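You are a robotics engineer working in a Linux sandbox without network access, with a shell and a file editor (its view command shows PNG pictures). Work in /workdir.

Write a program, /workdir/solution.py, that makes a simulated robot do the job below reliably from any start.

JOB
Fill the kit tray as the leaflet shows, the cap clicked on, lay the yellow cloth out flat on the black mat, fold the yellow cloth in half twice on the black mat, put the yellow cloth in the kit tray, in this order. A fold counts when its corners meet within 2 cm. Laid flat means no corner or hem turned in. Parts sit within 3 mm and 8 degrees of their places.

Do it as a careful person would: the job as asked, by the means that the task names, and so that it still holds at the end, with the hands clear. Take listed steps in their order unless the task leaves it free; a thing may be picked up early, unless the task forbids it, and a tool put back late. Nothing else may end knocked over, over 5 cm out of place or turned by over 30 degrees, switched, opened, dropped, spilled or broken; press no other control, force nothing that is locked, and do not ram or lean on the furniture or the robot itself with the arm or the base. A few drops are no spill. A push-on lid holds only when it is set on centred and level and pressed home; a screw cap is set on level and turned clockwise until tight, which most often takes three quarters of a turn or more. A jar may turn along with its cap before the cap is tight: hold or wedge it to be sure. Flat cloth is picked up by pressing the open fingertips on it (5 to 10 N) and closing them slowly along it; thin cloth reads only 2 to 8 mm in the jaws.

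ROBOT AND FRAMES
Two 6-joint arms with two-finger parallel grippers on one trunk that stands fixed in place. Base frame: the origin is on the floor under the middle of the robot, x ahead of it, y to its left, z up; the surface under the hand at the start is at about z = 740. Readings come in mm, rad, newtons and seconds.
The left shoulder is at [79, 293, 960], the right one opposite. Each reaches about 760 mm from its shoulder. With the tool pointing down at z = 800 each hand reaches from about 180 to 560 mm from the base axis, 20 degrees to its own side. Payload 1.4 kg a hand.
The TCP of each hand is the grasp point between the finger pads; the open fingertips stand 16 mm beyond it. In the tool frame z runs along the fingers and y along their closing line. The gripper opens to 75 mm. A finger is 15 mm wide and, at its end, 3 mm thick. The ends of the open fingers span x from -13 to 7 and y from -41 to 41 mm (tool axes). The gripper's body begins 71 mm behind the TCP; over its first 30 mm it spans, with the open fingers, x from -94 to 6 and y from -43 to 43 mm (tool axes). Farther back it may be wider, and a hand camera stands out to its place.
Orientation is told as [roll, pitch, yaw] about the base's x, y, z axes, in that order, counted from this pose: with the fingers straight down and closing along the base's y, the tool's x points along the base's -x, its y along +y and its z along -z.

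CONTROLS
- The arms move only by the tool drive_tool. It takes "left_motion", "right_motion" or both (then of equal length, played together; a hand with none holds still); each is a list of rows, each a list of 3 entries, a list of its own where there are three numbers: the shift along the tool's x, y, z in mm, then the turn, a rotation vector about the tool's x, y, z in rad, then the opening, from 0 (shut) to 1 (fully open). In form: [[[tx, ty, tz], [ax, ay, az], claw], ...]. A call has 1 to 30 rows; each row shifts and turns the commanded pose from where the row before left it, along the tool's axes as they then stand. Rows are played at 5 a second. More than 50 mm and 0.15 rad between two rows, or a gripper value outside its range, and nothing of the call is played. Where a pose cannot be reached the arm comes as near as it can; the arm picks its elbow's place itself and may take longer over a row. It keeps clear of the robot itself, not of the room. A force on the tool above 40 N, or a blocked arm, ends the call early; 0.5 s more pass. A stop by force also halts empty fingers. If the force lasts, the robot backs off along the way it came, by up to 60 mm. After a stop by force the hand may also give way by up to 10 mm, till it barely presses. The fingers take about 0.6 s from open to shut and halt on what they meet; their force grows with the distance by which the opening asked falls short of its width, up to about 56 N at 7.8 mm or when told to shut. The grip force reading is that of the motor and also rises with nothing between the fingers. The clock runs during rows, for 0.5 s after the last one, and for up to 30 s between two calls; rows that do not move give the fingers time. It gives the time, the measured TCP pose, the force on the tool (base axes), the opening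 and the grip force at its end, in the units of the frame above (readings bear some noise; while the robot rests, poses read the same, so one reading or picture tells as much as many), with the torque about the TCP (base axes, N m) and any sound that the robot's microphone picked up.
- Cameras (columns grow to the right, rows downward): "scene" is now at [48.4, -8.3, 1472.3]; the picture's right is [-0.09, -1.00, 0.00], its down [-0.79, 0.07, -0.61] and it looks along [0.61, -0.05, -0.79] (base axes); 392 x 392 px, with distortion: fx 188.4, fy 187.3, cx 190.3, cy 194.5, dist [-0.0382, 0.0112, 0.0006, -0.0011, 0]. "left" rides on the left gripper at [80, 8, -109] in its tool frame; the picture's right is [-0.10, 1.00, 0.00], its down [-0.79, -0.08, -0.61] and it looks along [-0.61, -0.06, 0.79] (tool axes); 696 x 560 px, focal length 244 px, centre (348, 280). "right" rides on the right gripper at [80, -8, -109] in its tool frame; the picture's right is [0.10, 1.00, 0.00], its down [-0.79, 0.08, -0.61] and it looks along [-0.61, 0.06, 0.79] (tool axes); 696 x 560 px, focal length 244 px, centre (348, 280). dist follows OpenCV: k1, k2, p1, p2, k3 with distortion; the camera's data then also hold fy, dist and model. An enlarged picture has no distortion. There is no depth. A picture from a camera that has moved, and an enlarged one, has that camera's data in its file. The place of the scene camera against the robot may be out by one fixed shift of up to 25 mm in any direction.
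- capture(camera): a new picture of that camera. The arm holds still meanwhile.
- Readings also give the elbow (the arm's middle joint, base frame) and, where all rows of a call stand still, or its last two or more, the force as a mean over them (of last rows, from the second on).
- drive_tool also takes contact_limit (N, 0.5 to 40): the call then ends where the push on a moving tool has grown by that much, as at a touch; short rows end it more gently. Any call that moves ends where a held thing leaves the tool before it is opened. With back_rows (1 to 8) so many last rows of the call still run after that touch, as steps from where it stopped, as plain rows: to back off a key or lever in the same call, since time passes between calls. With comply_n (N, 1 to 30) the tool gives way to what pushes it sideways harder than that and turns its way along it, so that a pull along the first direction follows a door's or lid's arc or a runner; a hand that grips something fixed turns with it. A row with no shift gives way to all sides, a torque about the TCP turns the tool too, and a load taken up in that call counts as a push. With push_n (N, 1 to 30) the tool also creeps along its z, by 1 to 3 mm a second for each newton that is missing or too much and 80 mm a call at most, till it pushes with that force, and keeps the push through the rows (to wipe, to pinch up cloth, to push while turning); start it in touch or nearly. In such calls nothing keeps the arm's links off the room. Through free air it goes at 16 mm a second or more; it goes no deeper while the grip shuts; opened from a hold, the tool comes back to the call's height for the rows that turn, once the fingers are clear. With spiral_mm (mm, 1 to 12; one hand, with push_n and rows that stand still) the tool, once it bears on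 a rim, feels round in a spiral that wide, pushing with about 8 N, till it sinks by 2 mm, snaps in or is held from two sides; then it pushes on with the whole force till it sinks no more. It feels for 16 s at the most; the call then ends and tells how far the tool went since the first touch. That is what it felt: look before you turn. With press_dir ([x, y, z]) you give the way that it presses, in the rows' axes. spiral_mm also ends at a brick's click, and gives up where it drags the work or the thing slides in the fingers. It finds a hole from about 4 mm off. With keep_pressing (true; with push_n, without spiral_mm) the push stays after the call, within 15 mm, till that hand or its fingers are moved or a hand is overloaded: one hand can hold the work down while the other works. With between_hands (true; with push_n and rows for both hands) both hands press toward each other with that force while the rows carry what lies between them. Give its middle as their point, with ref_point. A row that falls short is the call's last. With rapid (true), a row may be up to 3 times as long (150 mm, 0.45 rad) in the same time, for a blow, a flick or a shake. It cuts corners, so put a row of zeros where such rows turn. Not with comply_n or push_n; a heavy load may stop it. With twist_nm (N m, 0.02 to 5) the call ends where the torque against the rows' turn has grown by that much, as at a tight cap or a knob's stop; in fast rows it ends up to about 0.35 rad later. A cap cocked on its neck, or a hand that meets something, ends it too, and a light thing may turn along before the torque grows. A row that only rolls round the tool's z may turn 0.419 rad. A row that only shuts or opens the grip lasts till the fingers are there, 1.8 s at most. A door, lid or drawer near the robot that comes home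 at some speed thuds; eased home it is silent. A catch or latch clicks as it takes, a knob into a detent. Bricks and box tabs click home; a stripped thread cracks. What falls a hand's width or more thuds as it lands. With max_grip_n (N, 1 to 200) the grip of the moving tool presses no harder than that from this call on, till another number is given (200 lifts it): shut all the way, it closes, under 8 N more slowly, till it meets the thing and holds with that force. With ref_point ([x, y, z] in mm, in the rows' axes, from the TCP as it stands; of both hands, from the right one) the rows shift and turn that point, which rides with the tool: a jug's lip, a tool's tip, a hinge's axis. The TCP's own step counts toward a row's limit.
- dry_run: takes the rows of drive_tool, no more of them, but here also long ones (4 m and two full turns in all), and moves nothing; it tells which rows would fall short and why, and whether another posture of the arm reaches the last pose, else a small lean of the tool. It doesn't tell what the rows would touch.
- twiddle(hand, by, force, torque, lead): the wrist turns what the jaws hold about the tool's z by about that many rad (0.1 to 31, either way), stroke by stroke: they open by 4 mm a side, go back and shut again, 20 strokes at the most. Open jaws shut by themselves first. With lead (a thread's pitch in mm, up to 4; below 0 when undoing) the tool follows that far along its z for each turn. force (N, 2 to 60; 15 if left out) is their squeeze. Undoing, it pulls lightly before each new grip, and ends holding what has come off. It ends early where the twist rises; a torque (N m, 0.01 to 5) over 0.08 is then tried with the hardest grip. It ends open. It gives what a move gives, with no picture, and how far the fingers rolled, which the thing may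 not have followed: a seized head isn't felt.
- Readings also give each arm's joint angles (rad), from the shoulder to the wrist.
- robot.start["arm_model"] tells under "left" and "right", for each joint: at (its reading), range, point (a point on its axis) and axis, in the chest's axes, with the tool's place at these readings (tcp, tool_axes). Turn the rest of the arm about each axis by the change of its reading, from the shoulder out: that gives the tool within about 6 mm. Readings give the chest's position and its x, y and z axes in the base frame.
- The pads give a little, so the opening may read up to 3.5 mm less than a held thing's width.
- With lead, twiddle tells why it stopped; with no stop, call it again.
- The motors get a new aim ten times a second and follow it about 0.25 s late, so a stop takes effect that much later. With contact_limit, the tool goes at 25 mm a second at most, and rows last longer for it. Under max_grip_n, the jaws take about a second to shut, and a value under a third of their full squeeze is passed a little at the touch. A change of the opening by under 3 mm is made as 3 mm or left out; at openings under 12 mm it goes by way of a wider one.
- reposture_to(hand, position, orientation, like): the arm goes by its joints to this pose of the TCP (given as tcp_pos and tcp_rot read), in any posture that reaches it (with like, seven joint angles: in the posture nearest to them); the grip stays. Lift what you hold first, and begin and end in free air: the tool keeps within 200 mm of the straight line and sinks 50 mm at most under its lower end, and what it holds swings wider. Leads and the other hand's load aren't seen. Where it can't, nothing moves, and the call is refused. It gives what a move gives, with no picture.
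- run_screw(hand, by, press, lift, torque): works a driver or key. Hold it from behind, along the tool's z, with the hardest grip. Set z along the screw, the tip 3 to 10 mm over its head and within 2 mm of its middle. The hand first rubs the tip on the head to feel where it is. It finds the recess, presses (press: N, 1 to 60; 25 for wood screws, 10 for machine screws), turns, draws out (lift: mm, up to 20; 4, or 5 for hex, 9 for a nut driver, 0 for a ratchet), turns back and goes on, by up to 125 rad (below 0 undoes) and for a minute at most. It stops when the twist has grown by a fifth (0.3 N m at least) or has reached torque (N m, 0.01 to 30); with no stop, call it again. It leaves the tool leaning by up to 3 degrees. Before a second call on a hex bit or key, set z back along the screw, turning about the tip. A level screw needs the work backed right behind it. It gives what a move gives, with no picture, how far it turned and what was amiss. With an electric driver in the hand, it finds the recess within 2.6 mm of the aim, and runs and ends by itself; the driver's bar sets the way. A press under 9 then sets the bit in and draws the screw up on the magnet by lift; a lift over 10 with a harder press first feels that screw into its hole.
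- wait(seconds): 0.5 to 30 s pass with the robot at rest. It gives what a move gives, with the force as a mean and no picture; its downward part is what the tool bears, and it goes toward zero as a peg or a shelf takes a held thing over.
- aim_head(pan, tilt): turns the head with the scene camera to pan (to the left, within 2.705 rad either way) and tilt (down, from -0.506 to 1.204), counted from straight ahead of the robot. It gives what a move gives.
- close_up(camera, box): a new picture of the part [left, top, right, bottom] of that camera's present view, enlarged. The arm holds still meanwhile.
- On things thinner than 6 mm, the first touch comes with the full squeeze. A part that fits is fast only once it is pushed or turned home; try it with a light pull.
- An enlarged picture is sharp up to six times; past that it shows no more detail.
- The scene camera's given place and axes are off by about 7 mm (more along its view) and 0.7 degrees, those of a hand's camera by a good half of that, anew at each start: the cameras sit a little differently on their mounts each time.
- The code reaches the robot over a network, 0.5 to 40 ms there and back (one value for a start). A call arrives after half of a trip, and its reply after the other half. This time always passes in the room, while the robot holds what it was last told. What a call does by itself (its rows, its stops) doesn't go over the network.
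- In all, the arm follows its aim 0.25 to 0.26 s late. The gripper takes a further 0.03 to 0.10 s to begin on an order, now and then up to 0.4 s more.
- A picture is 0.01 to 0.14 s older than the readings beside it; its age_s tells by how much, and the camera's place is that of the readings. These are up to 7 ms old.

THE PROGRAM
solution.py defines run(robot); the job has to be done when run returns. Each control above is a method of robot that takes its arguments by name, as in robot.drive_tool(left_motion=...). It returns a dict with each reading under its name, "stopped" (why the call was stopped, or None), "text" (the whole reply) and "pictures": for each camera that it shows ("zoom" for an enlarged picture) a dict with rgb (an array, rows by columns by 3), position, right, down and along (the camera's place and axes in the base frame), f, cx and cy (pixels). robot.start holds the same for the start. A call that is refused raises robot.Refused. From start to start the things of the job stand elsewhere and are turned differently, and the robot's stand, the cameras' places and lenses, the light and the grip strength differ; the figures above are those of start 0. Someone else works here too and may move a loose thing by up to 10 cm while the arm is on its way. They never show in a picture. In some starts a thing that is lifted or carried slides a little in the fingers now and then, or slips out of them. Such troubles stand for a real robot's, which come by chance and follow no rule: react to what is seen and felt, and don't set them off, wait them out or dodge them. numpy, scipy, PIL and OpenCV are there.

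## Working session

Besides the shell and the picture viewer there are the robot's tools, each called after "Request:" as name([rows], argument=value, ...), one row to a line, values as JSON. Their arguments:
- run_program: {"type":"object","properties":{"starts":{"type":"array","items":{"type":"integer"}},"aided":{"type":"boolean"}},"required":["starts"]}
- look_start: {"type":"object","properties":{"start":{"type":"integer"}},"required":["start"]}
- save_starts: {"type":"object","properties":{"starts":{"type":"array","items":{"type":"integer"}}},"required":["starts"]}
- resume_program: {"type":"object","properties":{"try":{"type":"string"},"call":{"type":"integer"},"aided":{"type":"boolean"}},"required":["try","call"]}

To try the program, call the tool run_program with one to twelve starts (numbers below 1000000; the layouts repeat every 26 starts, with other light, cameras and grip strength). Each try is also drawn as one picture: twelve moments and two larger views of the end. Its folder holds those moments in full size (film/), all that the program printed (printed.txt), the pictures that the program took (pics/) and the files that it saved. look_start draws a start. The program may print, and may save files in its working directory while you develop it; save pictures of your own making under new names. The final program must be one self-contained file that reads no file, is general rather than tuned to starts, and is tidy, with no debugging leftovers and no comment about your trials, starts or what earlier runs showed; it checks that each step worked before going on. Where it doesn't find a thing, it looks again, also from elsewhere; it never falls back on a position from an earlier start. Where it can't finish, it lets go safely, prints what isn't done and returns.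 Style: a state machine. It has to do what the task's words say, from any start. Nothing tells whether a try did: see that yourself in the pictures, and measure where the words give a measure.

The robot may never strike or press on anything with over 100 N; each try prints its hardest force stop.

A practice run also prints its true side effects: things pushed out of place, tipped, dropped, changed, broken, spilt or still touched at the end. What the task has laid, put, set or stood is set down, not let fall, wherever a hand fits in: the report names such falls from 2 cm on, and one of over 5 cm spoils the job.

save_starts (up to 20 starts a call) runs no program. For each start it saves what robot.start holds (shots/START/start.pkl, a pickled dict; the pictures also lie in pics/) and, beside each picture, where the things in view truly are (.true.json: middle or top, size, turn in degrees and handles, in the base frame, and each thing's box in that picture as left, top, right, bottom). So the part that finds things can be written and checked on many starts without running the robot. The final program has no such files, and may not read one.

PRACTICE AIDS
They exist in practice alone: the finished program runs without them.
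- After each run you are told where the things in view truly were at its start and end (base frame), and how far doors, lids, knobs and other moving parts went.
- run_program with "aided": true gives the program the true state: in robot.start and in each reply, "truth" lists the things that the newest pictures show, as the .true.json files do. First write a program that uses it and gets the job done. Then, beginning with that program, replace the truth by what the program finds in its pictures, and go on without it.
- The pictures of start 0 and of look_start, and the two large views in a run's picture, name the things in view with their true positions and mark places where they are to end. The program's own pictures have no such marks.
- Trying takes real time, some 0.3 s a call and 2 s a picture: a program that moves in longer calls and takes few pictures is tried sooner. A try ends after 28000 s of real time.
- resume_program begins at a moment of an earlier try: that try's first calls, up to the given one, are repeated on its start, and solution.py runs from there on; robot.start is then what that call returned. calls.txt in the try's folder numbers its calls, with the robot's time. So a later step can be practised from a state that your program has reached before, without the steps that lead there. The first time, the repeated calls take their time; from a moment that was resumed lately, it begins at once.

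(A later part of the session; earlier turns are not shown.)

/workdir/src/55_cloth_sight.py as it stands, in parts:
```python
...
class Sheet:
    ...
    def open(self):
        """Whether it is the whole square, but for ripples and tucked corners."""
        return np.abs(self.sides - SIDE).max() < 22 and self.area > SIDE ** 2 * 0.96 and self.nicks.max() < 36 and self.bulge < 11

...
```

```bash
cd /workdir; cat src/30_rig.py
```

```text
# ---------------------------------------------------------------- both arms and the cameras

class Rig:
    """Moves the arms to true poses and takes pictures whose camera poses are true."""

    def __init__(self, robot):
        self.robot = robot
        self.arms = [Arm(name, robot.start) for name in HANDS]
        self.left, self.right = self.arms
        self.reply, self.snaps = robot.start, 0
        self.mat = None
        self.scene = robot.start["pictures"]["scene"]
        self.scene_error = np.zeros(6)
        self.obstacles = {}
        self.variety, self.chance = 0.0, np.random.default_rng(0)

    def varied(self, costs):
        """Costs with some chance in them after a failure, so that the next attempt goes another way."""
        return costs + self.variety * self.chance.random(np.shape(costs))

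    def other(self, arm):
        return self.right if arm is self.left else self.left

    def heard(self, reply):
        self.reply = reply
        self.snaps += "snap" in reply["text"] or "click" in reply["text"]
        for arm in self.arms:
            arm.update(reply)
        return reply

    def play(self, paths, claws=None, **options):
        """Drive along paths of joint readings of equal length; True if the call ran to its end."""
        count = len(next(iter(paths.values())))
        for first in range(0, count, 30):
            motions = {}
            for arm, path in paths.items():
                claw = np.broadcast_to((claws or {}).get(arm, arm.claw), count)
                motions[arm.name + "_motion"] = [arm.row_to(*row) for row in list(zip(path, claw))[first:first + 30]]
            reply = self.heard(self.robot.drive_tool(**motions, **options))
            short = "out of reach" in reply["text"]
            if reply["stopped"] or short or "push_n" in options or "comply_n" in options:
                for arm in paths:
                    arm.rest_here()
            if short:
                self.sync(*paths)
            if reply["stopped"] or short:
                return False
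        return True

    def sync(self, *arms):
        """In free air, give the robot an absolute aim so that its commanded pose is known again."""
        for arm in arms:
            if arm.in_step:
                continue
            position, axes = arm.chain(arm.aim)[:2]
            angles = Rotation.from_matrix(axes @ TOOL_DOWN).as_euler("xyz")
            like = np.zeros(7)
            like[arm.joints] = arm.aim
            try:
                self.heard(self.robot.reposture_to(hand=arm.name, position=position.tolist(),
                                                   orientation=angles.tolist(), like=like.tolist()))
            except self.robot.Refused:
                continue
            arm.command, arm.lead, arm.in_step = (position, axes), np.zeros(6), not self.reply["stopped"]

    @staticmethod
    def joint_path(arm, poses):
        path = []
        for pose in poses:
            q = arm.reach(pose, -0.02)
            if q is None:
                raise Trouble(f"the {arm.name} hand cannot reach {np.round(pose[0])}")
            path.append(q)
        return path

    def move(self, goals, step=20.0, claws=None, **options):
        """Move hands in straight lines through their lists of poses, in step with each other."""
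        poses = {arm: [] for arm in goals}
        starts = {arm: arm.goal for arm in goals}
        for ends in zip(*goals.values()):
            twists = {arm: twist_between(starts[arm], end) for arm, end in zip(goals, ends)}
            count = max(max(norm(t[:3]) / step, norm(t[3:]) / min(0.105, step / 150)) for t in twists.values())
            count = max(int(np.ceil(count)), 1)
            for arm, end in zip(goals, ends):
                poses[arm] += [shifted(starts[arm], twists[arm] * (i + 1) / count) for i in range(count)]
                starts[arm] = end
        return self.play({arm: self.joint_path(arm, poses[arm]) for arm in goals}, claws, **options)

    def line(self, arm, *poses, step=20.0, claw=None, **options):
        return self.move({arm: poses}, step, None if claw is None else {arm: claw}, **options)

    def shift(self, arm, offset, **options):
        position, axes = arm.goal
        return self.line(arm, (position + offset, axes), **options)

    def grip(self, claws, rows=4, **options):
        return self.play({arm: [arm.aim] * rows for arm in claws}, claws, **options)

    def settle(self, *arms, within=2.0):
        """Lead the joints on until friction no longer keeps the hands off their aims."""
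        for _ in range(4):
            off = [arm for arm in arms if norm(arm.pose[0] - arm.goal[0]) > within]
            for arm in off:
                arm.lead = arm.lead + np.clip(arm.aim - arm.q, -0.02, 0.02)
            if not off or not self.play({arm: [arm.aim] for arm in off}):
                return

    def swing_path(self, arm, start, end, step):
        """A path by the joints that sinks no lower than the line between its ends."""
        heights = [arm.true_chain(q)[0][2] for q in (start, end)]
        for count in itertools.count(1):
            path = [start + (end - start) * i / count for i in range(count + 1)]
            poses = [arm.chain(q)[:2] for q in path]
            twists = np.array([twist_between(a, b) for a, b in zip(poses, poses[1:])])
            if norm(twists[:, :3]).max() < step and norm(twists[:, 3:]).max() < 0.105:
                break
        for i in range(1, count):
            position, axes = arm.true_chain(path[i])[:2]
            lack = heights[0] + (heights[1] - heights[0]) * i / count - position[2]
            raised = arm.reach((position + UP * lack, axes), -0.02) if lack > 0 else None
            path[i] = path[i] if raised is None else raised
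        return path[1:]

    @staticmethod
    def raised(arm, q, rise):
        """Joint readings with the hand higher by rise, and drawn in as far as that takes."""
        position, axes = arm.true_chain(q)[:2]
        inward = np.r_[unit(arm.base - position[:2]), 0]
        lifted = (arm.reach((position + UP * rise + inward * pull, axes), 0.0) for pull in np.arange(0, 2 * rise, 15))
        return next((found for found in lifted if found is not None), q)

    def route(self, arm, end, step, gap):
        """A path by the joints on which the hand and its load keep clear of what stands about."""
        best = (-np.inf, None)
        for first, last in sorted(itertools.product((0, 50, 100, 160), repeat=2), key=sum):
            stops = [arm.aim, self.raised(arm, arm.aim, first), self.raised(arm, end, last), end]
            path = [q for a, b in zip(stops, stops[1:]) if a is not b for q in self.swing_path(arm, a, b, step)] or [end]
            dense = np.linspace([arm.aim] + path[:-1], path, 4).swapaxes(0, 1).reshape(-1, 6)
            positions, axes = map(np.array, zip(*(arm.true_chain(q)[:2] for q in dense)))
            gaps = self.clearance(positions, axes, gap=gap, load=arm.load)
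            from_ends = [gaps[i] - 4 + 0.15 * norm(positions - positions[i]) for i in (0, -1)]
            spare = (gaps - np.minimum(np.min(from_ends, 0), 22)).min()
            if spare > best[0]:
                best = (spare, path)
            if spare >= 0:
                break
        return best[1]

    def in_turns(self, left, right):
        """The two arms' paths, with pauses where they would come too near each other; None if there is no way."""
        balls = [[arm.balls(*arm.true_chain(q)[:2]) for q in path] for arm, path in zip(self.arms, (left, right))]
        gaps = np.array([[ball_gap(a, b) for b in balls[1]] for a in balls[0]])
        least = min(20.0, gaps[0, 0] - 3, gaps[-1, -1] - 3)
        ways = {(0, 0): []}
        for i, j in zip(*np.nonzero(gaps >= least)):
            before = [ways[cell] for cell in ((i - 1, j), (i, j - 1), (i - 1, j - 1)) if cell in ways]
            if before:
                ways[i, j] = min(before, key=len) + [(i, j)]
        way = ways.get((len(left) - 1, len(right) - 1))
        return way and {self.left: [left[i] for i, _ in way], self.right: [right[j] for _, j in way]}

    def swing(self, goals, step=34.0, claws=None):
        """Take hands through free air to joint readings."""
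        self.sync(*goals)
        gaps = {arm: max(arm.gap, (claws or {}).get(arm, 0) * FULL_GAP) for arm in goals}
        paths = self.in_turns(*[[arm.aim] + (self.route(arm, goals[arm], step, gaps[arm]) if arm in goals else [])
                                for arm in self.arms])
        if paths is None:
            raise Trouble("the arms are in each other's way")
        if not self.play({arm: paths[arm] for arm in goals}, claws):
            raise Trouble("an arm was stopped on its way: " + str(self.reply["stopped"]))
        for arm in goals:
            lag = np.clip(arm.aim - arm.q, -0.01, 0.01) * arm.lead / arm.friction
            arm.friction = np.clip(arm.friction + 0.15 * lag * arm.in_step, 0.001, 0.03)

    def park(self, *arms):
        """Swing the arms out to their sides, high above the bench."""
        for _ in range(4):
            try:
                return self.swing(dict.fromkeys(arms, np.array([-1.15, -0.1, 1.8, 1.35, 1.57, 0.0])))
            except Trouble:
                for arm in arms:
                    self.edge_away(arm)
        raise Trouble("the arms do not get clear of the work")

    def edge_away(self, arm):
        """Take a hand a short way to where it has more room."""
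        (position, axes), other = arm.goal, self.other(arm)
        positions = position + 30 * np.stack(grid([-1, 0, 1], [-1, 0, 1], [0, 1]), -1)
        turns = np.tile(axes, (len(positions), 1, 1))
        gaps = ball_gap(arm.balls(positions, turns), other.balls(*other.goal)), self.clearance(positions, turns, gap=arm.gap)
        room = np.minimum(gaps, 60).sum(0) - 1000 * (arm.rough_joints(positions, turns)[1] < 0.05)
        self.line(arm, (positions[room.argmax()], axes), step=10)

    def clearance(self, positions, axes, ignore=(), skim=0.0, gap=None, load=()):
        """For any number of hand poses, how far the hand keeps from the bench, the trunk and what stands about.

        The bench counts as lower by skim. The fingertips count only if their gap is given."""
        hand = np.vstack([Arm.HAND if gap is None else Arm.hand_balls(gap), *load])
        centres = positions[..., None, :] + hand[:, :3] @ np.swapaxes(axes, -1, -2)
        beam = self.shelf().max(0)
        gaps = [centres[..., 2] - TABLE_Z + skim, norm(np.maximum(centres - beam, 0)[..., ::2]), norm(centres[..., :2]) - 90]
        gaps += [norm(centres[..., :2] - arm.base) - 75 for arm in self.arms]
        for name, (frame, half, height) in self.obstacles.items():
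            if name not in ignore:
                beyond = np.concatenate([np.abs(frame.local(centres)) - half, centres[..., 2:] - TABLE_Z - height], -1)
                gaps.append(norm(np.maximum(beyond, 0)))
        return (np.min(gaps, 0) - hand[:, 3]).min(-1)

    def allows(self, arm, positions, axes, room=0.12, clear=12.0, **options):
        positions = np.broadcast_to(positions, axes.shape[:-1])
        good = np.array(arm.rough_joints(positions, axes)[1] > room)
        good[good] = self.clearance(positions[good], axes[good], **options) > clear
        return good

    def hand_view(self, arm, box=None):
        if box is None:
            view = View(self.robot.capture(camera=arm.name)["pictures"][arm.name])
        else:
            view = View(self.robot.close_up(camera=arm.name, box=[int(v) for v in box])["pictures"]["zoom"])
        view.q = arm.joints_in(view)
        arm.place(view)
        for part in arm.fingers(arm.gap):
            view.hide(view.hand[0] + part @ view.hand[1].T, view.f * 0.012)
        return view

    def hand_zoom(self, arm, points, margin=6):
        """A picture of a hand's camera, enlarged round these points."""
        whole = arm.lens
        pixels = whole.project(points, arm.camera(arm.pose))
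        size = np.array(whole.gray.shape[::-1])
        half = size / 2 * np.clip(((np.ptp(pixels, axis=0) + 2 * margin) / size).max(), 1 / 6, 1)
        middle = np.clip((pixels.min(0) + pixels.max(0)) / 2, half, size - half)
        return self.hand_view(arm, np.rint(np.r_[middle - half, middle + half]))

    def peek(self, points):
        """A picture of these points from the hand's camera that can look down on them best, or None."""
        middle, draw, options = points.mean(0), self.chance.uniform, []
        for arm in self.arms:
            positions = at(middle[:2] + draw(-220, 220, (6000, 2)), 0) + UP * draw(110, 260, (6000, 1))
            axes = hand_axes(draw(-np.pi, np.pi, 6000), draw(0, 0.9, 6000), draw(-np.pi, np.pi, 6000))
            eyes, lenses = arm.camera((positions, axes))
            local = (points - eyes[:, None]) @ lenses
            u, v = np.moveaxis(local[..., :2] / np.maximum(local[..., 2:], 1), -1, 0)
            good = ((np.abs(u) < 1.2) & (v > -1.05) & (v < -0.05)).all(1) & (eyes[:, 0] > self.shelf(40)[:, 0].max())
            good[good] = self.allows(arm, positions[good], axes[good], 0.15, 30, gap=FULL_GAP)
            costs = norm(eyes - middle) / 300 + 2 * norm(unit(eyes - middle)[:, :2])
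            options += [(costs[i], arm, (positions[i], axes[i])) for i in np.flatnonzero(good)]
        if not options:
            return None
        _, arm, pose = min(options, key=lambda option: option[0])
        self.swing({arm: self.joint_path(arm, [pose])[0]})
        view = self.hand_view(arm)
        self.park(arm)
        return view

    def learn_from(self, arm, views, slack):
        """Fit the arm's calibration anew to the mat's edges in these pictures."""
        turns = np.vstack([np.zeros(3), np.eye(3), -np.eye(3)]) * slack
        arm.sightings = []
        for view in views:
            arm.place(view)
            fits = [fit_to_mat(view, self.mat, slack, np.r_[0, 0, 0, turn]) for turn in turns]
            camera, information, counts = max(fits, key=lambda fit: fit[2].sum())
            if np.sum(counts >= 10) >= 3 and counts.sum() >= 70:
                arm.note(view.q, camera, information)
        arm.refit()

    def aim_head(self, xy):
        offset = at(xy) - self.scene["position"]
        self.heard(self.robot.aim_head(pan=heading(offset), tilt=float(np.arctan2(-offset[2], norm(offset[:2])))))
        self.scene = self.robot.capture(camera="scene")["pictures"]["scene"]

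    def scene_view(self, points=None):
        """An undistorted picture of the scene camera, enlarged round these points."""
        whole = View(self.scene)
        size = np.array(whole.gray.shape[::-1])
        box = np.r_[0, 0, size]
        if points is not None:
            pixels = whole.project(points, shifted((whole.position, whole.axes), self.scene_error))
            half = np.clip(np.ptp(pixels, axis=0).max() / 2 + 2, size.min() / 12, size.min() / 2)
            middle = np.clip((pixels.min(0) + pixels.max(0)) / 2, half, size - half)
            box = np.r_[middle - half, middle + half]
        view = View(self.robot.close_up(camera="scene", box=[int(round(v)) for v in box])["pictures"]["zoom"])
        view.position, view.axes = shifted((view.position, view.axes), self.scene_error)
        for arm in self.arms:
            for hull in arm.hulls():
                view.hide(hull)
        view.hide(self.shelf(12))
        return view

    def shelf(self, margin=0):
        """Corners of the beam that carries the two arms."""
        shift = np.mean([arm.error[12:15] for arm in self.arms], 0)
        top = self.left.point[0, 2] - 20
        return shift + np.array(list(itertools.product([-120, 160 + margin], [-420, 420], [top - 60, top])))

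    def locate_mat(self):
        """Find the mat with the scene camera and calibrate that camera on it."""
        for spot in ([430, 0], [430, 250], [430, -250]):
            self.aim_head(spot)
            self.mat = find_mat(self.scene_view(at(Frame(spot, 0).world(box_corners([330, 560])))))
            if self.mat is None:
                continue
            self.aim_head(self.mat.world([80, 60]))
            view = self.scene_view(at(self.mat.world(box_corners(MAT_HALF + 50))))
            camera, _, counts = fit_to_mat(view, self.mat, 0.02)
            if np.sum(counts >= 10) >= 3:
                self.scene_error = twist_between((view.position, view.axes), camera)
                return
        raise Trouble("the black mat was not found")

    def survey_poses(self, arm, count, seed):
        """Joint readings, as unlike as can be, from which the hand's camera sees much of the mat."""
        generator = np.random.default_rng(seed)
        outline = at(polygon_samples(self.mat.world(box_corners(MAT_HALF)), 8)[0])
        candidates = []
        for _ in range(4000):
            xy = arm.base + generator.uniform(230, 620) * towards(
                heading(self.mat.xy - arm.base) + generator.uniform(-0.9, 0.9))
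            yaw = heading(xy - arm.base) + generator.uniform(-1.4, 1.4)
            pose = (at(xy, generator.uniform(150, 300)),
                    hand_axes(yaw, generator.uniform(-0.3, 0.8)) @ rot([generator.uniform(-0.45, 0.45), 0, 0]))
            position, axes = arm.camera(pose)
            local = (outline - position) @ axes
            u, v = (local[:, :2] / np.maximum(local[:, 2:], 1)).T
            seen = (np.abs(u) < 1.25) & (v > -1.0) & (v < np.where(np.abs(u) < 0.6, 0.0, 0.3))
            hand = arm.outline(pose)
            if (seen.reshape(4, -1).sum(1).min() < 3 or seen.sum() < 22 or hand[:, 2].min() < TABLE_Z + 130
                    or hand[:, 0].min() < 190 or self.mat.local(hand)[:, 0].max() > 300):
                continue
            q = arm.reach(pose, 0.15)
            if q is not None:
                candidates.append((q, arm.camera_slope(q)[1] / arm.PLAY[:, None]))
            if len(candidates) >= 90:
                break
        normal, chosen = np.linalg.inv(arm.doubt), []
        while candidates and len(chosen) < count:
            gains = [np.linalg.slogdet(normal + slope.T @ slope)[1] for _, slope in candidates]
            q, slope = candidates.pop(int(np.argmax(gains)))
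            normal = normal + slope.T @ slope
            chosen.append(q)
        return chosen

    def locate_fingers(self, arm):
        """Learn how the camera sits on the hand from the fingertips, held up before the room's walls."""
        brightest = 0
        for swing, wrist in itertools.product((0.0, 0.4, -0.5, -1.0), (0.2, -0.3)):
            self.swing({arm: np.array([swing, -0.3, 1.9, wrist, 1.57, 0.0])}, claws={arm: 1.0})
            view = self.hand_view(arm, [248, 190, 448, 350])
            brightest = np.maximum(brightest, view.gray)
            arm.tip_rays = fingertip_rays(brightest, view, arm.tip_directions(np.zeros(6)))
            if arm.tip_rays is not None:
                return arm.refit()

    def calibrate(self, arm):
        """Look at the mat from several postures until they agree on the arm's errors."""
        views = []
        for seed in range(3):
            poses = self.survey_poses(arm, 7, seed)
            while poses:
                self.swing({arm: poses.pop(int(np.argmin([np.abs(q - arm.aim).max() for q in poses])))})
                views.append(self.hand_view(arm))
            for slack in (0.08, 0.05, 0.02, 0.01):
                self.learn_from(arm, views, slack)
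            if arm.agreeing() >= 6:
                return views
        raise Trouble(f"the {arm.name} camera does not show the mat")


def fingertip_rays(gray, view, expected):
    """Directions, in the camera's axes, of the two fingertips where they stand before a light ground."""
    gray = cv2.GaussianBlur(gray, (0, 0), 1.0)
    dark, light = np.percentile(gray[-len(gray) // 5:], 10), np.percentile(gray, 75)
    shade = np.clip((gray - dark) / (light - dark) * 2.5 - 0.4, 0, 1)
    size = int(0.04 * view.f)
    half = size // 2
    v, u = np.mgrid[-5 * size:5 * size + 1, -3 * size:3 * size + 1]
    rays = []
    for side, ray in zip((-1, 1), expected):
        # A fingertip is the point of a long dark wedge that leans inwards.
        across, near = u * side, np.maximum(np.abs(u), np.abs(v)) <= size
        finger = (v > 2) & (across > 0.05 * v - 3) & (across < 0.5 * v)
        ground = near & ((v < -3) | (across < -0.3 * v - size / 3) | (across > v + size / 3))
        kernel = ground / ground.sum() - finger / finger.sum() - (finger & near) / (finger & near).sum()
        score = cv2.filter2D(shade, -1, kernel.astype(np.float32))
        score[:, np.abs((np.arange(gray.shape[1]) - view.centre[0]) / view.f - ray[0]) > 0.1] = 0
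        score[:size] = score[-size:] = 0
        row, column = np.unravel_index(score.argmax(), score.shape)
        if score[row, column] < 0.75:
            return None
        patch = shade[row - half:row + half, column - half:column + half] < 0.5
        labels = ndimage.label(patch)[0]
        rows, columns = np.nonzero(patch & (labels == labels[-1, half + side * half // 4]))
        if len(rows) == 0 or rows.min() == 0:
            return None
        point = rows < rows.min() + 0.008 * view.f
        tip = np.array([column + columns[point].mean(), row + rows.min() - 0.5]) - half
        rays.append((tip - view.centre) / view.f)
    spread = np.abs(np.diff(rays - expected, axis=0))
    return np.array(rays) if (spread < [0.14, 0.03]).all() else None
```

```bash
cd /workdir; cat src/40_tray.py; cat dev/dbg.py dev/p2.py dev/f0.py
```

```text
# ---------------------------------------------------------------- seeing the tray

class Tray(Frame):
    """The kit tray; its y runs from the bed towards the foam strip, and the spray's hole lies towards its x."""

    HALF = np.array([95.0, 125.0])
    FLOOR, FOAM, RIM = 4.0, 27.0, 30.0
    HOLES = {"spray": (55.0, 16.7), "brush": (-3.0, 11.1), "tube": (-57.5, 13.6)}      # x and radius

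    @property
    def bed(self):
        return Frame(self.world([0, -31]), self.yaw)

    def hole(self, name):
        return self.world([self.HOLES[name][0], 90.0])

    def seat(self, part):
        """The pose in which the part belongs."""
        return at(self.hole((SPRAY if part is CAP else part).name), self.FLOOR + CAP_SEAT * (part is CAP)), UP

    def foam_corners(self):
        return at(self.world([0, 90] + box_corners([98, 38])), self.FOAM)

    def hull(self):
        return np.vstack([at(self.world(box_corners(self.HALF)), height) for height in (0, self.RIM)])

    def obstacles(self):
        boxes = {"bed": ([0, -31], [90, 89], self.RIM), "foam": ([0, 92], [95, 33], self.RIM),
                 "near rim": ([-92, 0], [3, 125], 14), "far rim": ([92, 0], [3, 125], 14), "end rim": ([0, -122], [95, 3], 14)}
        return {name: (Frame(self.world(middle), self.yaw), np.array(half, float), height)
                for name, (middle, half, height) in boxes.items()}

    def fitted(self, view, reach=8.0, rise=0.5):
        """The tray as the foam's edges and holes show it, how much higher they seem, and the share that fits."""
        edge, outward = polygon_samples([0, 90] + box_corners([90, 30]), 24, 0.08)
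        open_side = outward[:, 1] < -0.5
        heights = np.where(open_side & (self.local(view.position)[1] < 60), self.FLOOR, self.FOAM)
        for x, radius in self.HOLES.values():
            ring = towards(heading([x, 90] - self.local(view.position)) + np.linspace(-1.3, 1.3, 14))
            edge, outward = np.vstack([edge, [x, 90] + ring * radius]), np.vstack([outward, ring])
            heights = np.r_[heights, np.full(len(ring), self.FOAM)]

        def moved(x):
            yaw = self.yaw + x[2]
            return Tray(self.world([0, 90]) + x[:2] - left_of(towards(yaw)) * 90, yaw)

        def contour(x):
            return level_contour(moved(x).world(edge), outward @ moved(x).axes, heights + x[3])

        x, share = fit_contour(view, np.log(view.gray + 5), contour, [reach, reach, reach / 60, rise], reach,
                               lambda inner, outer: (outer - inner > 0.15) & (inner < 4.8))
        return moved(x), x[3], share


def find_tray(view, mat):
    """The tray, from the dark foam strip beside its light bed, or None."""
    cell = 4.0
    cells = mat.world(np.stack(np.meshgrid(np.arange(-260, 420, cell), np.arange(-400, 640, cell), indexing="ij"), -1))
    pixels = view.project(at(cells, Tray.FOAM))
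    shade, seen = np.log(sample(view.gray, pixels) + 5), view.sees(pixels)
    if seen.sum() < 2000:
        return None
    darkness = (np.clip((np.percentile(shade[seen], 85) - shade - 0.6) / 0.25, -1, 1) * seen).astype(np.float32)
    offsets = np.stack(np.meshgrid(*[np.arange(-34, 35) * cell] * 2, indexing="ij"), -1)
    best = (-np.inf, None)
    for yaw in np.radians(np.arange(-180, 180, 4)):
        local = Frame([0, 0], yaw).local(offsets)
        beyond = (np.abs(local) - [90, 30]).max(-1)
        bed = (np.abs(local - [0, -70]) < [75, 22]).all(-1)
        bands = [(beyond < -2, 1.0), ((beyond > 2) & (beyond < 9), -0.7), (bed, -0.3)]
        kernel = sum(band * weight / band.sum() for band, weight in bands).astype(np.float32)
        score = cv2.filter2D(darkness, -1, kernel, borderType=cv2.BORDER_CONSTANT) * (mat.local(cells)[..., 0] < 300)
        index = np.unravel_index(score.argmax(), score.shape)
        if score[index] > best[0]:
            best = (score[index], Frame(cells[index], mat.yaw + yaw))
    score, foam = best
    trays = [Tray(foam.world([0, -90 * sense]), foam.yaw + np.pi * (sense < 0)).fitted(view, 10) for sense in (1, -1)]
    tray, _, share = max(trays, key=lambda fit: fit[2])
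    return tray if score > 1.0 and share > 0.4 else None


# ---------------------------------------------------------------- seeing the parts

def blueness(rgb):
    return (rgb[..., 2] - rgb[..., 0]) / (rgb.mean(-1) + 20) / 0.6


def greenness(rgb):
    return (rgb[..., 1] - np.maximum(rgb[..., 0], rgb[..., 2])) / (rgb.mean(-1) + 20) / 0.65


def redness(rgb):
    return (rgb[..., 0] - 1.5 * np.maximum(rgb[..., 1], rgb[..., 2])) / (rgb.mean(-1) + 20) / 0.85


class Part:
    """A round part. Its pose is the middle of its foot and its axis; bands are the heights that have its colour."""

    LIKELY = 0.5

    def __init__(self, name, radius, height, colour, bands):
        self.name, self.radius, self.height, self.colour, self.bands = name, radius, height, colour, bands

    def tone(self, view):
        return self.colour(view.balanced)

    def surface(self, eye, foot, axis, heights, shares, out=0.0):
        """Points on the side that faces the eye, and the normals there; a share of 1 or -1 is on its outline."""
        foot, axis = foot[..., None, :], axis[..., None, :]
        towards_eye = eye - foot - axis * np.sum((eye - foot) * axis, -1, keepdims=True)
        angle = np.arccos(np.minimum(self.radius / norm(towards_eye), 1))[..., None] * shares[:, None]
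        normals = np.cos(angle) * unit(towards_eye) + np.sin(angle) * np.cross(axis, unit(towards_eye))
        return foot + axis * heights[:, None] + normals * (self.radius + out), normals

    def contour(self, eye, foot, axis):
        """Points round the coloured bands, with tangents and outward directions."""
        pieces = []
        for low, high in self.bands:
            points, normals = self.surface(eye, foot, axis, *grid(np.arange(low + 2, high - 1, 2.0), [-1, 1]))
            pieces.append((points, 0 * points + axis, normals))
            for height, sense in ((low, -1), (high, 1))[:1 + (low == 0)]:
                points, normals = self.surface(eye, foot, axis, *grid([height], np.linspace(-0.75, 0.75, 12)))
                pieces.append((points, np.cross(axis, normals), 0 * points + axis * sense))
        return [np.vstack(values) for values in zip(*pieces)]

    def hull(self, foot, axis):
        across = np.linalg.svd(axis[None])[2][1:]
        return np.vstack([foot + axis * height + box_corners([self.radius + 2] * 2) @ across for height in (-1, self.height + 1)])

    def balls(self, foot, axis):
        heights = np.linspace(self.radius - 4, self.height - self.radius + 4, 4)
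        return np.c_[foot + axis * heights[:, None], np.full(4, self.radius + 2)]

    def obstacle(self, foot, axis):
        middle, length = foot + axis * self.height / 2, self.height / 2 * norm(axis[:2])
        top = max(foot[2], foot[2] + axis[2] * self.height) + self.radius * norm(axis[:2])
        return Frame(middle[:2], heading(axis)), np.array([max(length, self.radius), self.radius]), top - TABLE_Z

    def scores(self, view, feet, axes):
        """How well the picture shows the part at each of these poses, from 0 to 1."""
        low, high = self.bands[0]
        probes = [(grid(np.r_[np.concatenate([np.linspace(a + 3, b - 3, 4) for a, b in self.bands])], [-0.45, 0, 0.45]), 0, 1),
                  (grid(np.linspace(low + 5, high - 5, 3), [-1, 1]), 5, -0.6), (grid([low - 7, high + 7], [-0.3, 0.3]), 0, -0.6)]
        image, total = np.clip(self.tone(view) * 2.5 - 0.6, 0, 1).astype(np.float32), 0
        for (heights, shares), out, weight in probes:
            pixels = view.project(self.surface(view.position, feet, axes, heights, shares, out)[0])
            total = total + weight * (sample(image, pixels) * view.sees(pixels)).mean(-1)
        return total

    def guesses(self, view):
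        """Poses, standing and lying, that put the first band on the pixels of the part's colour."""
        pixels = np.argwhere((self.tone(view) > 0.5) & (view.hidden == 0))[:, ::-1]
        pixels, middle = pixels[::len(pixels) // 1500 + 1], np.mean(self.bands[0])
        standing = view.on_table(pixels, middle)
        standing = at(standing + unit(standing - view.position[:2]) * self.radius)
        axes = at(towards(np.arange(24) * np.pi / 12), -TABLE_Z)
        lying = at(view.on_table(pixels[::2], self.radius), self.radius)[:, None] - axes * middle
        return (np.vstack([standing, lying.reshape(-1, 3)]),
                np.vstack([0 * standing + UP, np.broadcast_to(axes, lying.shape).reshape(-1, 3)]))

    def fit(self, view, pose, sigma, reach):
        """The pose to which the part's contour leads; pose(x) gives the foot and the axis. Also the share that fits."""
        x, share = fit_contour(view, -self.tone(view), lambda x: self.contour(view.position, *pose(x)), sigma, reach, self.is_edge)
        return pose(x), share

    @staticmethod
    def is_edge(inner, outer):
        return (inner < -0.35) & (outer > 0.7 * inner)

    def find(self, view, allowed):
        """The part's pose on the bench, where allowed(xy) is true, or None."""
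        feet, axes = self.guesses(view)
        feet, axes = feet[allowed(feet[:, :2])], axes[allowed(feet[:, :2])]
        if len(feet) == 0:
            return None
        scores = self.scores(view, feet, axes) - 0.05 * (axes[:, 2] < 0.5)
        fits = []
        for choice in (axes[:, 2] > 0.5, axes[:, 2] < 0.5):
            best = np.argmax(np.where(choice, scores, -1))
            if choice[best] and scores[best] > max(self.LIKELY, scores.max() - 0.2):
                foot, axis = feet[best], axes[best]
                pose, share = self.fit(view, lambda x: (foot + x[:3], rot_z(x[3]) @ axis), [6, 6, 0.5, 0.2], 5)
                fits.append((share + 0.1 * axis[2], pose))
        share, pose = max(fits, key=lambda fit: fit[0], default=(0, None))
        return pose if share > 0.28 else None


class WhitePart(Part):
    """A plain white cylinder, known by its outline alone."""

    LIKELY = 0.78

    def __init__(self, name, radius, height):
        super().__init__(name, radius, height, None, None)

    def tone(self, view):
        """Brightness, and how much redder than the greenish bench."""
        gray, rgb = (cv2.GaussianBlur(image, (0, 0), max(0.5, view.f / size)) for image, size in ((view.gray, 700), (view.rgb, 500)))
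        return np.dstack([np.log(gray + 5), 5 * (rgb[..., 0] - rgb[..., 1]) / (gray + 40)])

    def outline(self, eye, feet, axes, count):
        """Points and outward directions round the end that faces the eye, along the sides and round the far end."""
        near = np.sum((eye - feet) * axes, -1)[..., None, None] > self.height / 2
        sides, normals = self.surface(eye, feet, axes, np.zeros(3), np.array([0.0, 1.0, -1.0]))
        front, axes = normals[..., :1, :], axes[..., None, :]
        angles = np.r_[np.linspace(-np.pi, np.pi, 2 * count, endpoint=False), np.linspace(-1, 1, count // 2)][:, None]
        rings = np.cos(angles) * front + np.sin(angles) * np.cross(axes, front)
        heights = self.height * np.where(np.arange(len(angles))[:, None] < 2 * count, near, ~near)
        steps = np.repeat(np.linspace(3, self.height - 3, count // 2), 2)[:, None]
        pick = [1, 2] * (count // 2)
        points = [feet[..., None, :] + axes * heights + rings * (self.radius - 0.2), sides[..., pick, :] + axes * steps]
        return np.concatenate(points, -2), np.concatenate([rings, normals[..., pick, :]], -2)

    def contour(self, eye, foot, axis):
        points, outward = self.outline(eye, foot, axis, 16)
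        return points, np.where(np.arange(len(points))[:, None] < 40, np.cross(axis, outward), axis), outward

    @staticmethod
    def is_edge(inner, outer):
        return unit(outer - inner) * (norm(outer - inner) > 0.03)[..., None]

    def guesses(self, view):
        light = (view.gray > 0.5 * np.percentile(view.gray, 90)) & (np.ptp(view.balanced, axis=-1) < 0.3 * view.gray)
        pixels = np.argwhere(light & (view.hidden == 0))[:, ::-1]
        tops = at(np.unique(np.rint(view.on_table(pixels, self.height) / 1.5), axis=0) * 1.5, self.height)
        inner, outer = (sample(self.tone(view), view.project(tops[:, None] + at(towards(np.arange(10) * np.pi / 5) * radius, -TABLE_Z)))
                        for radius in (self.radius - 2.5, self.radius + 2.5))
        disc = np.clip(norm(inner - outer) / 0.05, 0, 1).mean(1) - 3 * norm(inner.std(1))
        feet = at(tops[np.argsort(-disc)[:1500]])
        return feet, 0 * feet + UP

    def scores(self, view, feet, axes):
        points, outward = self.outline(view.position, feet, axes, 8)
        pixels = [view.project(points + outward * step) for step in (-2.0, 2.0)]
        inner, outer = (sample(self.tone(view), values) for values in pixels)
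        edges = np.clip(norm(np.maximum(inner - outer, [0.5, 0] * (outer - inner))) / 0.06, 0, 1) * view.sees(pixels[0])
        return edges.mean(1) - 2 * norm(inner[:, :16].std(1))


SPRAY = Part("spray", 16.0, 87.0, blueness, [(0.0, 27.5), (55.7, 63.0)])
TUBE = Part("tube", 13.0, 66.0, greenness, [(0.0, 55.5)])
BRUSH = Part("brush", 10.2, 72.0, redness, [(0.0, 42.7)])
CAP = WhitePart("cap", 12.4, 26.0)
PARTS = (SPRAY, CAP, BRUSH, TUBE)            # in the leaflet's order
CAP_SEAT, COLLAR = 66.5, 75.5               # heights on the spray: of the cap's rim when it is on, and of the collar's top

import pickle, time, os
np.set_printoptions(linewidth=200, suppress=True, precision=2)
_LOG = []
def log(*a):
    with open('log.txt', 'a') as f:
        print(*a, file=f)
def save_state(rig, name, **extra):
    pickle.dump(dict(arms=[{k: v for k, v in a.__dict__.items() if k != 'lens'} for a in rig.arms], mat=(rig.mat.xy, rig.mat.yaw), scene=rig.scene, scene_error=rig.scene_error, **extra), open(name, 'wb'))
def load_state(robot, name):
    d = pickle.load(open(name, 'rb')); rig = Rig.__new__(Rig); rig.robot = robot; rig.arms = []
    for a in d['arms']:
        arm = Arm.__new__(Arm); arm.__dict__.update(a); arm.measure_links(); arm.load = np.empty((0, 4)); arm.lens = View(pickle.load(open('/workdir/shots/%d/start.pkl' % int(name.split('start')[-1].split('/')[0]), 'rb'))['pictures'][arm.name]); arm.friction = a.get('friction', np.array([3.0, 11.0, 7.0, 5.0, 6.0, 4.0]) / 1000); arm.update(robot.start); arm.rest_here(); arm.claw = 0 if arm.gap < 12 else arm.gap / 75; rig.arms.append(arm)
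    rig.left, rig.right = rig.arms; rig.mat = Frame(*d['mat']); rig.scene = d['scene']; rig.scene_error = d['scene_error']; rig.reply = robot.start; rig.snaps = 0; rig.obstacles = {}; rig.variety, rig.chance = 0.0, np.random.default_rng(0)
    return rig, d
def vdump(v):
    d = dict(v.__dict__); d['rgb'] = v.rgb.astype(np.uint8); d.pop('gray'); d = {k: x for k, x in d.items() if k in ('rgb','f','centre','position','axes','hidden','hand','q')}
    return d
def vload(d):
    v = View.__new__(View); v.__dict__.update(d); v.rgb = v.rgb.astype(np.float32); v.gray = v.rgb.mean(2); return v
def truth_frame(rig, truth):
    m = [t for t in truth if t['name'] == 'black mat'][0]
    F = Frame(m['top'][:2], np.radians(m['yaw'] + 90))
    return lambda p: np.concatenate([rig.mat.world(F.local(np.array(p, float))), np.array(p, float)[..., 2:]], -1)
def thing(truth, name, key='centre'):
    return next((t for t in truth if t['name'] == name and key in t), None)
class Spy:
    """logs every call with whatever its reply says beyond the readings"""
    def __init__(s, robot): s._r = robot; s.start = robot.start; s.Refused = robot.Refused; s.n = 0; s.truth = None
    def __getattr__(s, name):
        fn = getattr(s._r, name)
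        def call(**kw):
            rep = fn(**kw); s.n += 1
            keys = ('clock', 'left_', 'right_', 'chest', 'head pan', 'truth')
            txt = ' | '.join(l for l in rep.get('text', '').split('\n') if l.strip() and not l.startswith(keys))
            a = {k: (len(v) if k.endswith('motion') else v) for k, v in kw.items() if k != 'press_dir'}
            with open('spy.txt', 'a') as f:
                print(s.n, rep.get('clock'), name, a, rep.get('stopped') or '', ' | '.join(t for t in txt.split(' | ') if 'joints allow' not in t)[:600] if name not in ('capture', 'close_up') else '', [rep.get(h + k) for h in HANDS if h + '_motion' in kw for k in ('_tcp_pos', '_finger_gap', '_contact_force')], file=f)
            return rep
        return call
def guard(fn):
    def run(robot):
        import traceback
        try: fn(robot)
        except Exception: log('CRASH', traceback.format_exc()[-700:])
    return run
NAMES = dict(spray='screen spray', tube='swab tube', brush='dust brush', cap='spray cap')
G = {}
def SNAP(v, name=''):
    G['n'] = G.get('n', 0) + 1; cv2.imwrite(f"s{G['n']:02d}_{name}.png", v.rgb[..., ::-1].astype(np.uint8)); pickle.dump(vdump(v), open(f"v{G['n']:02d}.pkl", 'wb'))
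def TRUTH(part):
    T = G['x'].robot.close_up(camera=G['arm'].name, box=[0, 0, 696, 560])['truth']; t = thing(T, NAMES[part.name]); b = thing(T, 'kit tray', 'top') or G.get('b'); G['b'] = b
    if not (t and b): return log('      no truth')
    tr = Tray(b['top'][:2], np.radians(b['yaw'] + 90)); tr = Tray(tr.world([0, 31]), tr.yaw)
    ref = tr.hole(part.name) if part is not CAP else np.array(thing(T, 'screen spray')['centre'][:2])
    d = np.r_[t['centre'][:2] - ref, t['centre'][2] - 740 - part.height / 2]
    log('      true', (t['centre'][:2] - ref).round(1), t['centre'][2] - 740 - part.height / 2, t.get('tilt'), b['top'][:2], b['yaw'])
    return d
def start_no(): return int(os.getcwd().split('start')[-1])
def CLOTH(name='', show=True):
    T = G['x'].robot.capture(camera='scene').get('truth'); rig = G['job'].rig
    if not T: return
    if thing(T, 'black mat', 'top') and 'W0' not in G: G['W0'] = [t for t in T if t['name'] == 'black mat']
    if 'W0' in G: G['W'] = truth_frame(rig, G['W0'])
    c = thing(T, 'yellow cloth')
    if c is None or 'W' not in G: return log(name, 'no cloth')
    C = G['W'](c['own_corners']); G['open'] = c['lies_open']
    if show: log(name, np.c_[rig.mat.local(C), C[:, 2] - 740].round().astype(int).tolist(), 'top', c['top_z'] - 740, 'open', c['lies_open'], 'pairs', np.sort([norm(C[i] - C[j]) for i in range(4) for j in range(i)]).round().astype(int).tolist())
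    return C
def SHOW(sheet, corners=(), plan=None, name=''):
    v = G['view']; C = CLOTH('  truth'); G['n'] = G.get('n', 0) + 1; M = G['job'].rig.mat
    im = v.rgb[..., ::-1].astype(np.uint8).copy(); px = lambda p: tuple(int(k) for k in v.project(p))
    for i, c in enumerate(() if C is None else C): cv2.circle(im, px(c), 5, (255, 0, 0) if i % 2 else (0, 130, 0), 2)
    for c in corners: cv2.putText(im, str(int(c.belief * 10)), px(at(c.xy + c.inward * 16, 3)), 0, .55, (0, 0, 200), 2)
    if plan: cv2.arrowedLine(im, px(at(plan[0].right.xy, 3)), px(at(plan[0].left.xy, 3)), (255, 255, 255), 1, tipLength=.05)
    cv2.imwrite(f"s{G['n']:02d}_{name}{G.get('open', '')}.png", im)
    if 'peek' in G: cv2.imwrite(f"p{G['n']:02d}.png", G.pop('peek').rgb[..., ::-1].astype(np.uint8))
    pickle.dump(dict(outline=sheet.outline, view=vdump(v), C=C, mat=(M.xy, M.yaw), hints=G['job'].cloth.hints), open(f"d{G['n']:02d}.pkl", 'wb'))
    log(f"#{G['n']} call", G['x'].robot.n + G.get('call0', 0), 'area', round(sheet.area), 'sides', sheet.sides.round(), 'diag', sheet.diagonals.round(), 'nicks', sheet.nicks.round(1), 'bulge', round(sheet.bulge, 1), *(['worth', round(plan[0].worth, 2), 'hem', round(plan[0].hem, 2), 'chord', round(plan[0].chord)] if plan else []))
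    if G['n'] > G.get('max', 99) or G.get('once') and (G['job'].troubles or name in G['once']) or G['job'].rig.reply['clock'] > G.get('tmax', 1e9): raise SystemExit
def resumed(robot):
    import glob
    n = start_no(); f = sorted(glob.glob(f'/workdir/runs/*_start{n}/state.pkl'))[-1]
    if not os.path.exists(f'/workdir/shots/{n}'): os.symlink(f'/workdir/shots/{n % 26}', f'/workdir/shots/{n}')
    job = Job.__new__(Job); job.rig, d = load_state(robot, f); job.troubles, job.widest, job.towed = 0, 0.0, False; job.begin(G.get('state', 'flatten')); job.facing = G.get('facing'); job.home = None; rig = job.rig
    B = job.bench = Bench(rig); job.parts, job.cloth = PartHands(rig, B), FoldHands(rig); B.tray = Tray(*d['tray'])
    for p in PARTS: B.put(p, B.seat(p))
    return job
@guard
def run(robot):
    robot = Spy(robot)
    class x: pass
    x.robot = robot; G['x'] = x; P = eval('dict(' + open('/workdir/dev/params.txt').read() + ')'); G.update(P)
    if robot.start['clock'] > 1 and P.get('mark'):
        import glob
        job, things = UNMARK(robot, sorted(glob.glob(f"/workdir/runs/*_start{start_no()}/mark_{P['mark']}.pkl"))[-1]); go(job, **things)
    elif robot.start['clock'] > 1:
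        job = G['job'] = resumed(robot); job.run(P.get('state', 'flatten'))
    else:
        job = G['job'] = Job(robot); flatten = job.flatten; snap = SNAP
        globals()['SNAP'] = globals()['TRUTH'] = lambda *a: None
        def first():
            save_state(job.rig, 'state.pkl', tray=(job.bench.tray.xy, job.bench.tray.yaw), calls=robot.n); log('PARTS DONE at call', robot.n); job.flatten = flatten
            return 'flatten'
        job.flatten = first; G['n'] = 0; job.run()
def FILM(name, pts=None):
    rig = G['job'].rig; v = rig.scene_view(np.vstack([at(rig.mat.world(box_corners(MAT_HALF + 10)), h) for h in (0, 120)]) if pts is None else pts); C = CLOTH(name); G['k'] = G.get('k', 0) + 1
    im = v.rgb[..., ::-1].astype(np.uint8).copy()
    for i, c in enumerate(() if C is None else C): cv2.circle(im, tuple(int(k) for k in v.project(c)), 5, (255, 0, 0) if i % 2 else (0, 130, 0), 2)
    cv2.imwrite(f"s{G.get('n', 0):02d}z{G['k']:02d}_{name.strip()}.png", im)
def REL(name, plan):
    C = CLOTH(show=False); h = plan.hem
    if C is None: return
    f = lambda p, o: [int(round(v)) for v in ((p[:2] - o) @ h.inward, (p[:2] - o) @ h.along, p[2] - 740)]
    if name in ('laid', 'slip') and G.get('plan') is not plan: G['plan'] = plan; G['order'] = np.argsort(norm(C[:, :2] - h.loose))
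    C = C[G['order']]; o = h.opposite if name in ('down', 'out') else h.loose; tip = jaw_tip(plan.arm)
    log('   ', name, 'near', f(C[0], o), f(C[1], o), 'far', f(C[2], h.opposite), f(C[3], h.opposite), 'tip', f(tip, o), 'max', round(max(norm(a - b) for a in C for b in C)))
    if G.get('film2'): FILM2(name, plan)
def FILM2(name, plan):
    rig = G['job'].rig; v = rig.hand_zoom(plan.arm, np.vstack([at(jaw_tip(plan.arm)[:2] + box_corners([45, 45]), h) for h in (0, 30)])); G['k'] = G.get('k', 0) + 1
    cv2.imwrite(f"s{G.get('n', 0):02d}z{G['k']:02d}_{name}.png", v.rgb[..., ::-1].astype(np.uint8))
def MARK(name, **things):
    class P(pickle.Pickler):
        def persistent_id(s, o):
            if isinstance(o, Spy): return 'robot'
            if isinstance(o, type) and globals().get(o.__name__) is o and o.__module__ == Job.__module__: return o.__name__
            if isinstance(o, Part): return 'part%d' % PARTS.index(o)
    job = G['job']; d = job.__dict__.pop('flatten', None)
    P(open(f'mark_{name}.pkl', 'wb')).dump((job, things, {k: G[k] for k in ('W0', 'order', 'n', 'plan') if k in G})); log('MARK', name, 'call +', G['x'].robot.n)
    if d: job.flatten = d
def UNMARK(robot, path):
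    class U(pickle.Unpickler):
        def persistent_load(s, k): return robot if k == 'robot' else PARTS[int(k[4:])] if k.startswith('part') else globals()[k]
    job, things, g = U(open(path, 'rb')).load(); G.update(g); G['job'] = job
    return job, things
def SHOW2(corners, grabs, plan):
    import glob
    M = G['job'].rig.mat; v = G['view']; f = glob.glob(f"s{G['n']:02d}_*.png")
    d = lambda g: g and (round(g.worth, 2), round(g.chord), M.local(g.left.xy).round().astype(int).tolist(), M.local(g.right.xy).round().astype(int).tolist())
    log('   grab', d(plan and plan[0]), *(['best', d(grabs[0])] if grabs and (not plan or plan[0] is not grabs[0]) else []), 'cpu', round(time.process_time()))
    if not f: return
    im = cv2.imread(f[0]); px = lambda p: tuple(int(k) for k in v.project(p))
    for c in corners: cv2.putText(im, str(int(c.belief * 10)), px(at(c.xy + c.inward * 16, 3)), 0, .7, (0, 0, 200), 2)
    if plan: cv2.arrowedLine(im, px(at(plan[0].right.xy, 3)), px(at(plan[0].left.xy, 3)), (255, 255, 255), 2, tipLength=.05)
    cv2.imwrite(f[0], im)
```

```bash
cd /workdir; grep -v "^STATE" runs/170_start51/log.txt | head -60 | cut -c1-150; grep -n "def hand_axes" -A12 src/10_geometry.py; python3 -c "
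import json;print(json.load(open('start0/pics/000_left.json')))"
```

```text
spray insert right tilt 0.4 [519. -52. 744.]
   sight spray [0.1 0.4 0.1]
   gap 30.7 miss [1.5 2.6 0.3]
   in hand [-0.6  0.2  0. ] [ 0. -0. -0.] [np.float64(0.77), np.float64(0.75)]
   hole [-2.2 -1.3] 2.3 0.67
   hole [-2.3 -1.3] 2.3 0.58
   lined up 7 [-0.  0.] height 3.6
   dipped 12.5 [-0.5 -0.1 -4.2] [-4.9 -2.   2.9]
   in -2.4 [0.7 0.4 0.9] 0
cap insert right tilt 0.5 [514. -55. 810.]
   sight cap [-1.9 -1.6 -0. ]
   gap 24.1 miss [0.3 0.3 1.3]
   in hand [-2.4  0.3  3.3] [-0.   0.5  0. ] [np.float64(0.96), np.float64(0.82)]
   spray [-1.5  0.  -0.1] [-0.1  0.1] 0.58
   spray [-1.5 -0.3 -0.5] [-0.1  0.1] 0.58
   lined up 6 [-0.5 -0.3] height 7.6
   dipped -1.0 [-1.  -0.5 -1.5] [-0.1  0.3  2. ]
   lined up 5 [ 0.2 -0.1] height 10.0
   dipped 9.0 [-0.2 -1.  -7. ] [-1.4 -1.7  1.2]
   in 0.6 [1.8 1.2 0.4] 0
   pressed 6 -2.7 [-4.  -1.8  6.2] 1
brush insert right tilt 0.3 [557. -94. 744.]
   sight brush [-0.1  0.3  0.1]
   gap 20.0 miss [-1.2  1.8 -0.5]
   in hand [-1.2 -0.3  1.9] [ 0.1 -0.3 -0. ] [np.float64(0.78), np.float64(0.78)]
   hole [-2.2 -0.5] 2.5 0.77
   hole [-2.3  0.1] 1.9 0.77
   lined up 2 [0.4 0. ] height 8.2
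   dipped 5.5 [-1.3 -0.5 -4.4] [-10.5  -4.3   0.6]
   in 17.2 [3.9 1.8 9.7] 0
   pressed 3 18.8 [-0.1 -0.4  2.8] 0
   pressed 6 17.0 [-2.2 -1.1  5.8] 0
tube insert right tilt 0.4 [ 598. -131.  744.]
   sight tube [ 1.3 -0.1 -0.1]
   gap 24.8 miss [3.6 1.2 1.4]
   in hand [-3.3  0.1  3.8] [-0.  -0.1  0. ] [np.float64(1.0), np.float64(0.82)]
   hole [-2.6 -0.8] 3.0 0.91
   hole [-2.5 -0.6] 3.0 0.93
   lined up 9 [0.1 0.6] height 3.6
   dipped 5.5 [-1.2 -0.  -5.6] [-3.1 -0.5  1.6]
   in 14.5 [ 0.9 -0.6  6.8] 0
   pressed 3 15.0 [-4.2 -1.3  2.7] 0
   pressed 6 14.1 [5.7 2.  7.6] 0
   tray seen [ 3.8 -9.1] 0.59
TROUBLE the tray did not follow the hand
   tray seen [  3.  -10.8] 0.58
TROUBLE the tray did not follow the hand
   tray seen [  3.8 -10.7] 0.56
TROUBLE the tray did not follow the hand
   tray seen [ 4.3 -7.8] 0.61
TROUBLE the tray did not follow the hand
   tray seen [ 3.3 -9.5] 0.62
TROUBLE the tray did not follow the hand
   tray seen [ 3.1 -9.7] 0.57
TROUBLE the tray did not follow the hand
   tray seen [ 2.3 -9.9] 0.6
TROUBLE the tray did not follow the hand
   tray seen [  2.5 -10.9] 0.57
TROUBLE the tray did not follow the hand
   tray seen [  2.3 -10.2] 0.57
54:def hand_axes(yaw, tilt=0.0, lean=None):
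55-    """Tool axes for a hand that faces the heading yaw and tilts its fingers from straight down towards lean."""
56-    yaw, tilt, lean = np.broadcast_arrays(yaw, tilt, yaw if lean is None else lean)
57-    angles = np.stack([lean, -tilt, yaw - lean], -1).reshape(-1, 3)
58-    return Rotation.from_euler("ZYZ", angles).as_matrix().reshape(yaw.shape + (3, 3)) @ TOOL_DOWN
59-
60-
61-def grid(*ranges):
62-    """All combinations of the values, as one flat array for each range."""
63-    return [values.ravel() for values in np.meshgrid(*ranges, indexing="ij")]
64-
65-
66-def box_corners(half):
{'position': [270.1, 190.7, 1074.5], 'right': [0.0987, 0.9951, -0.0062], 'down': [0.7853, -0.0741, 0.6147], 'along': [0.6112, -0.0655, -0.7888], 'f': 243.9, 'cx': 348.0, 'cy': 280.0, 'age_s': 0.036}
```

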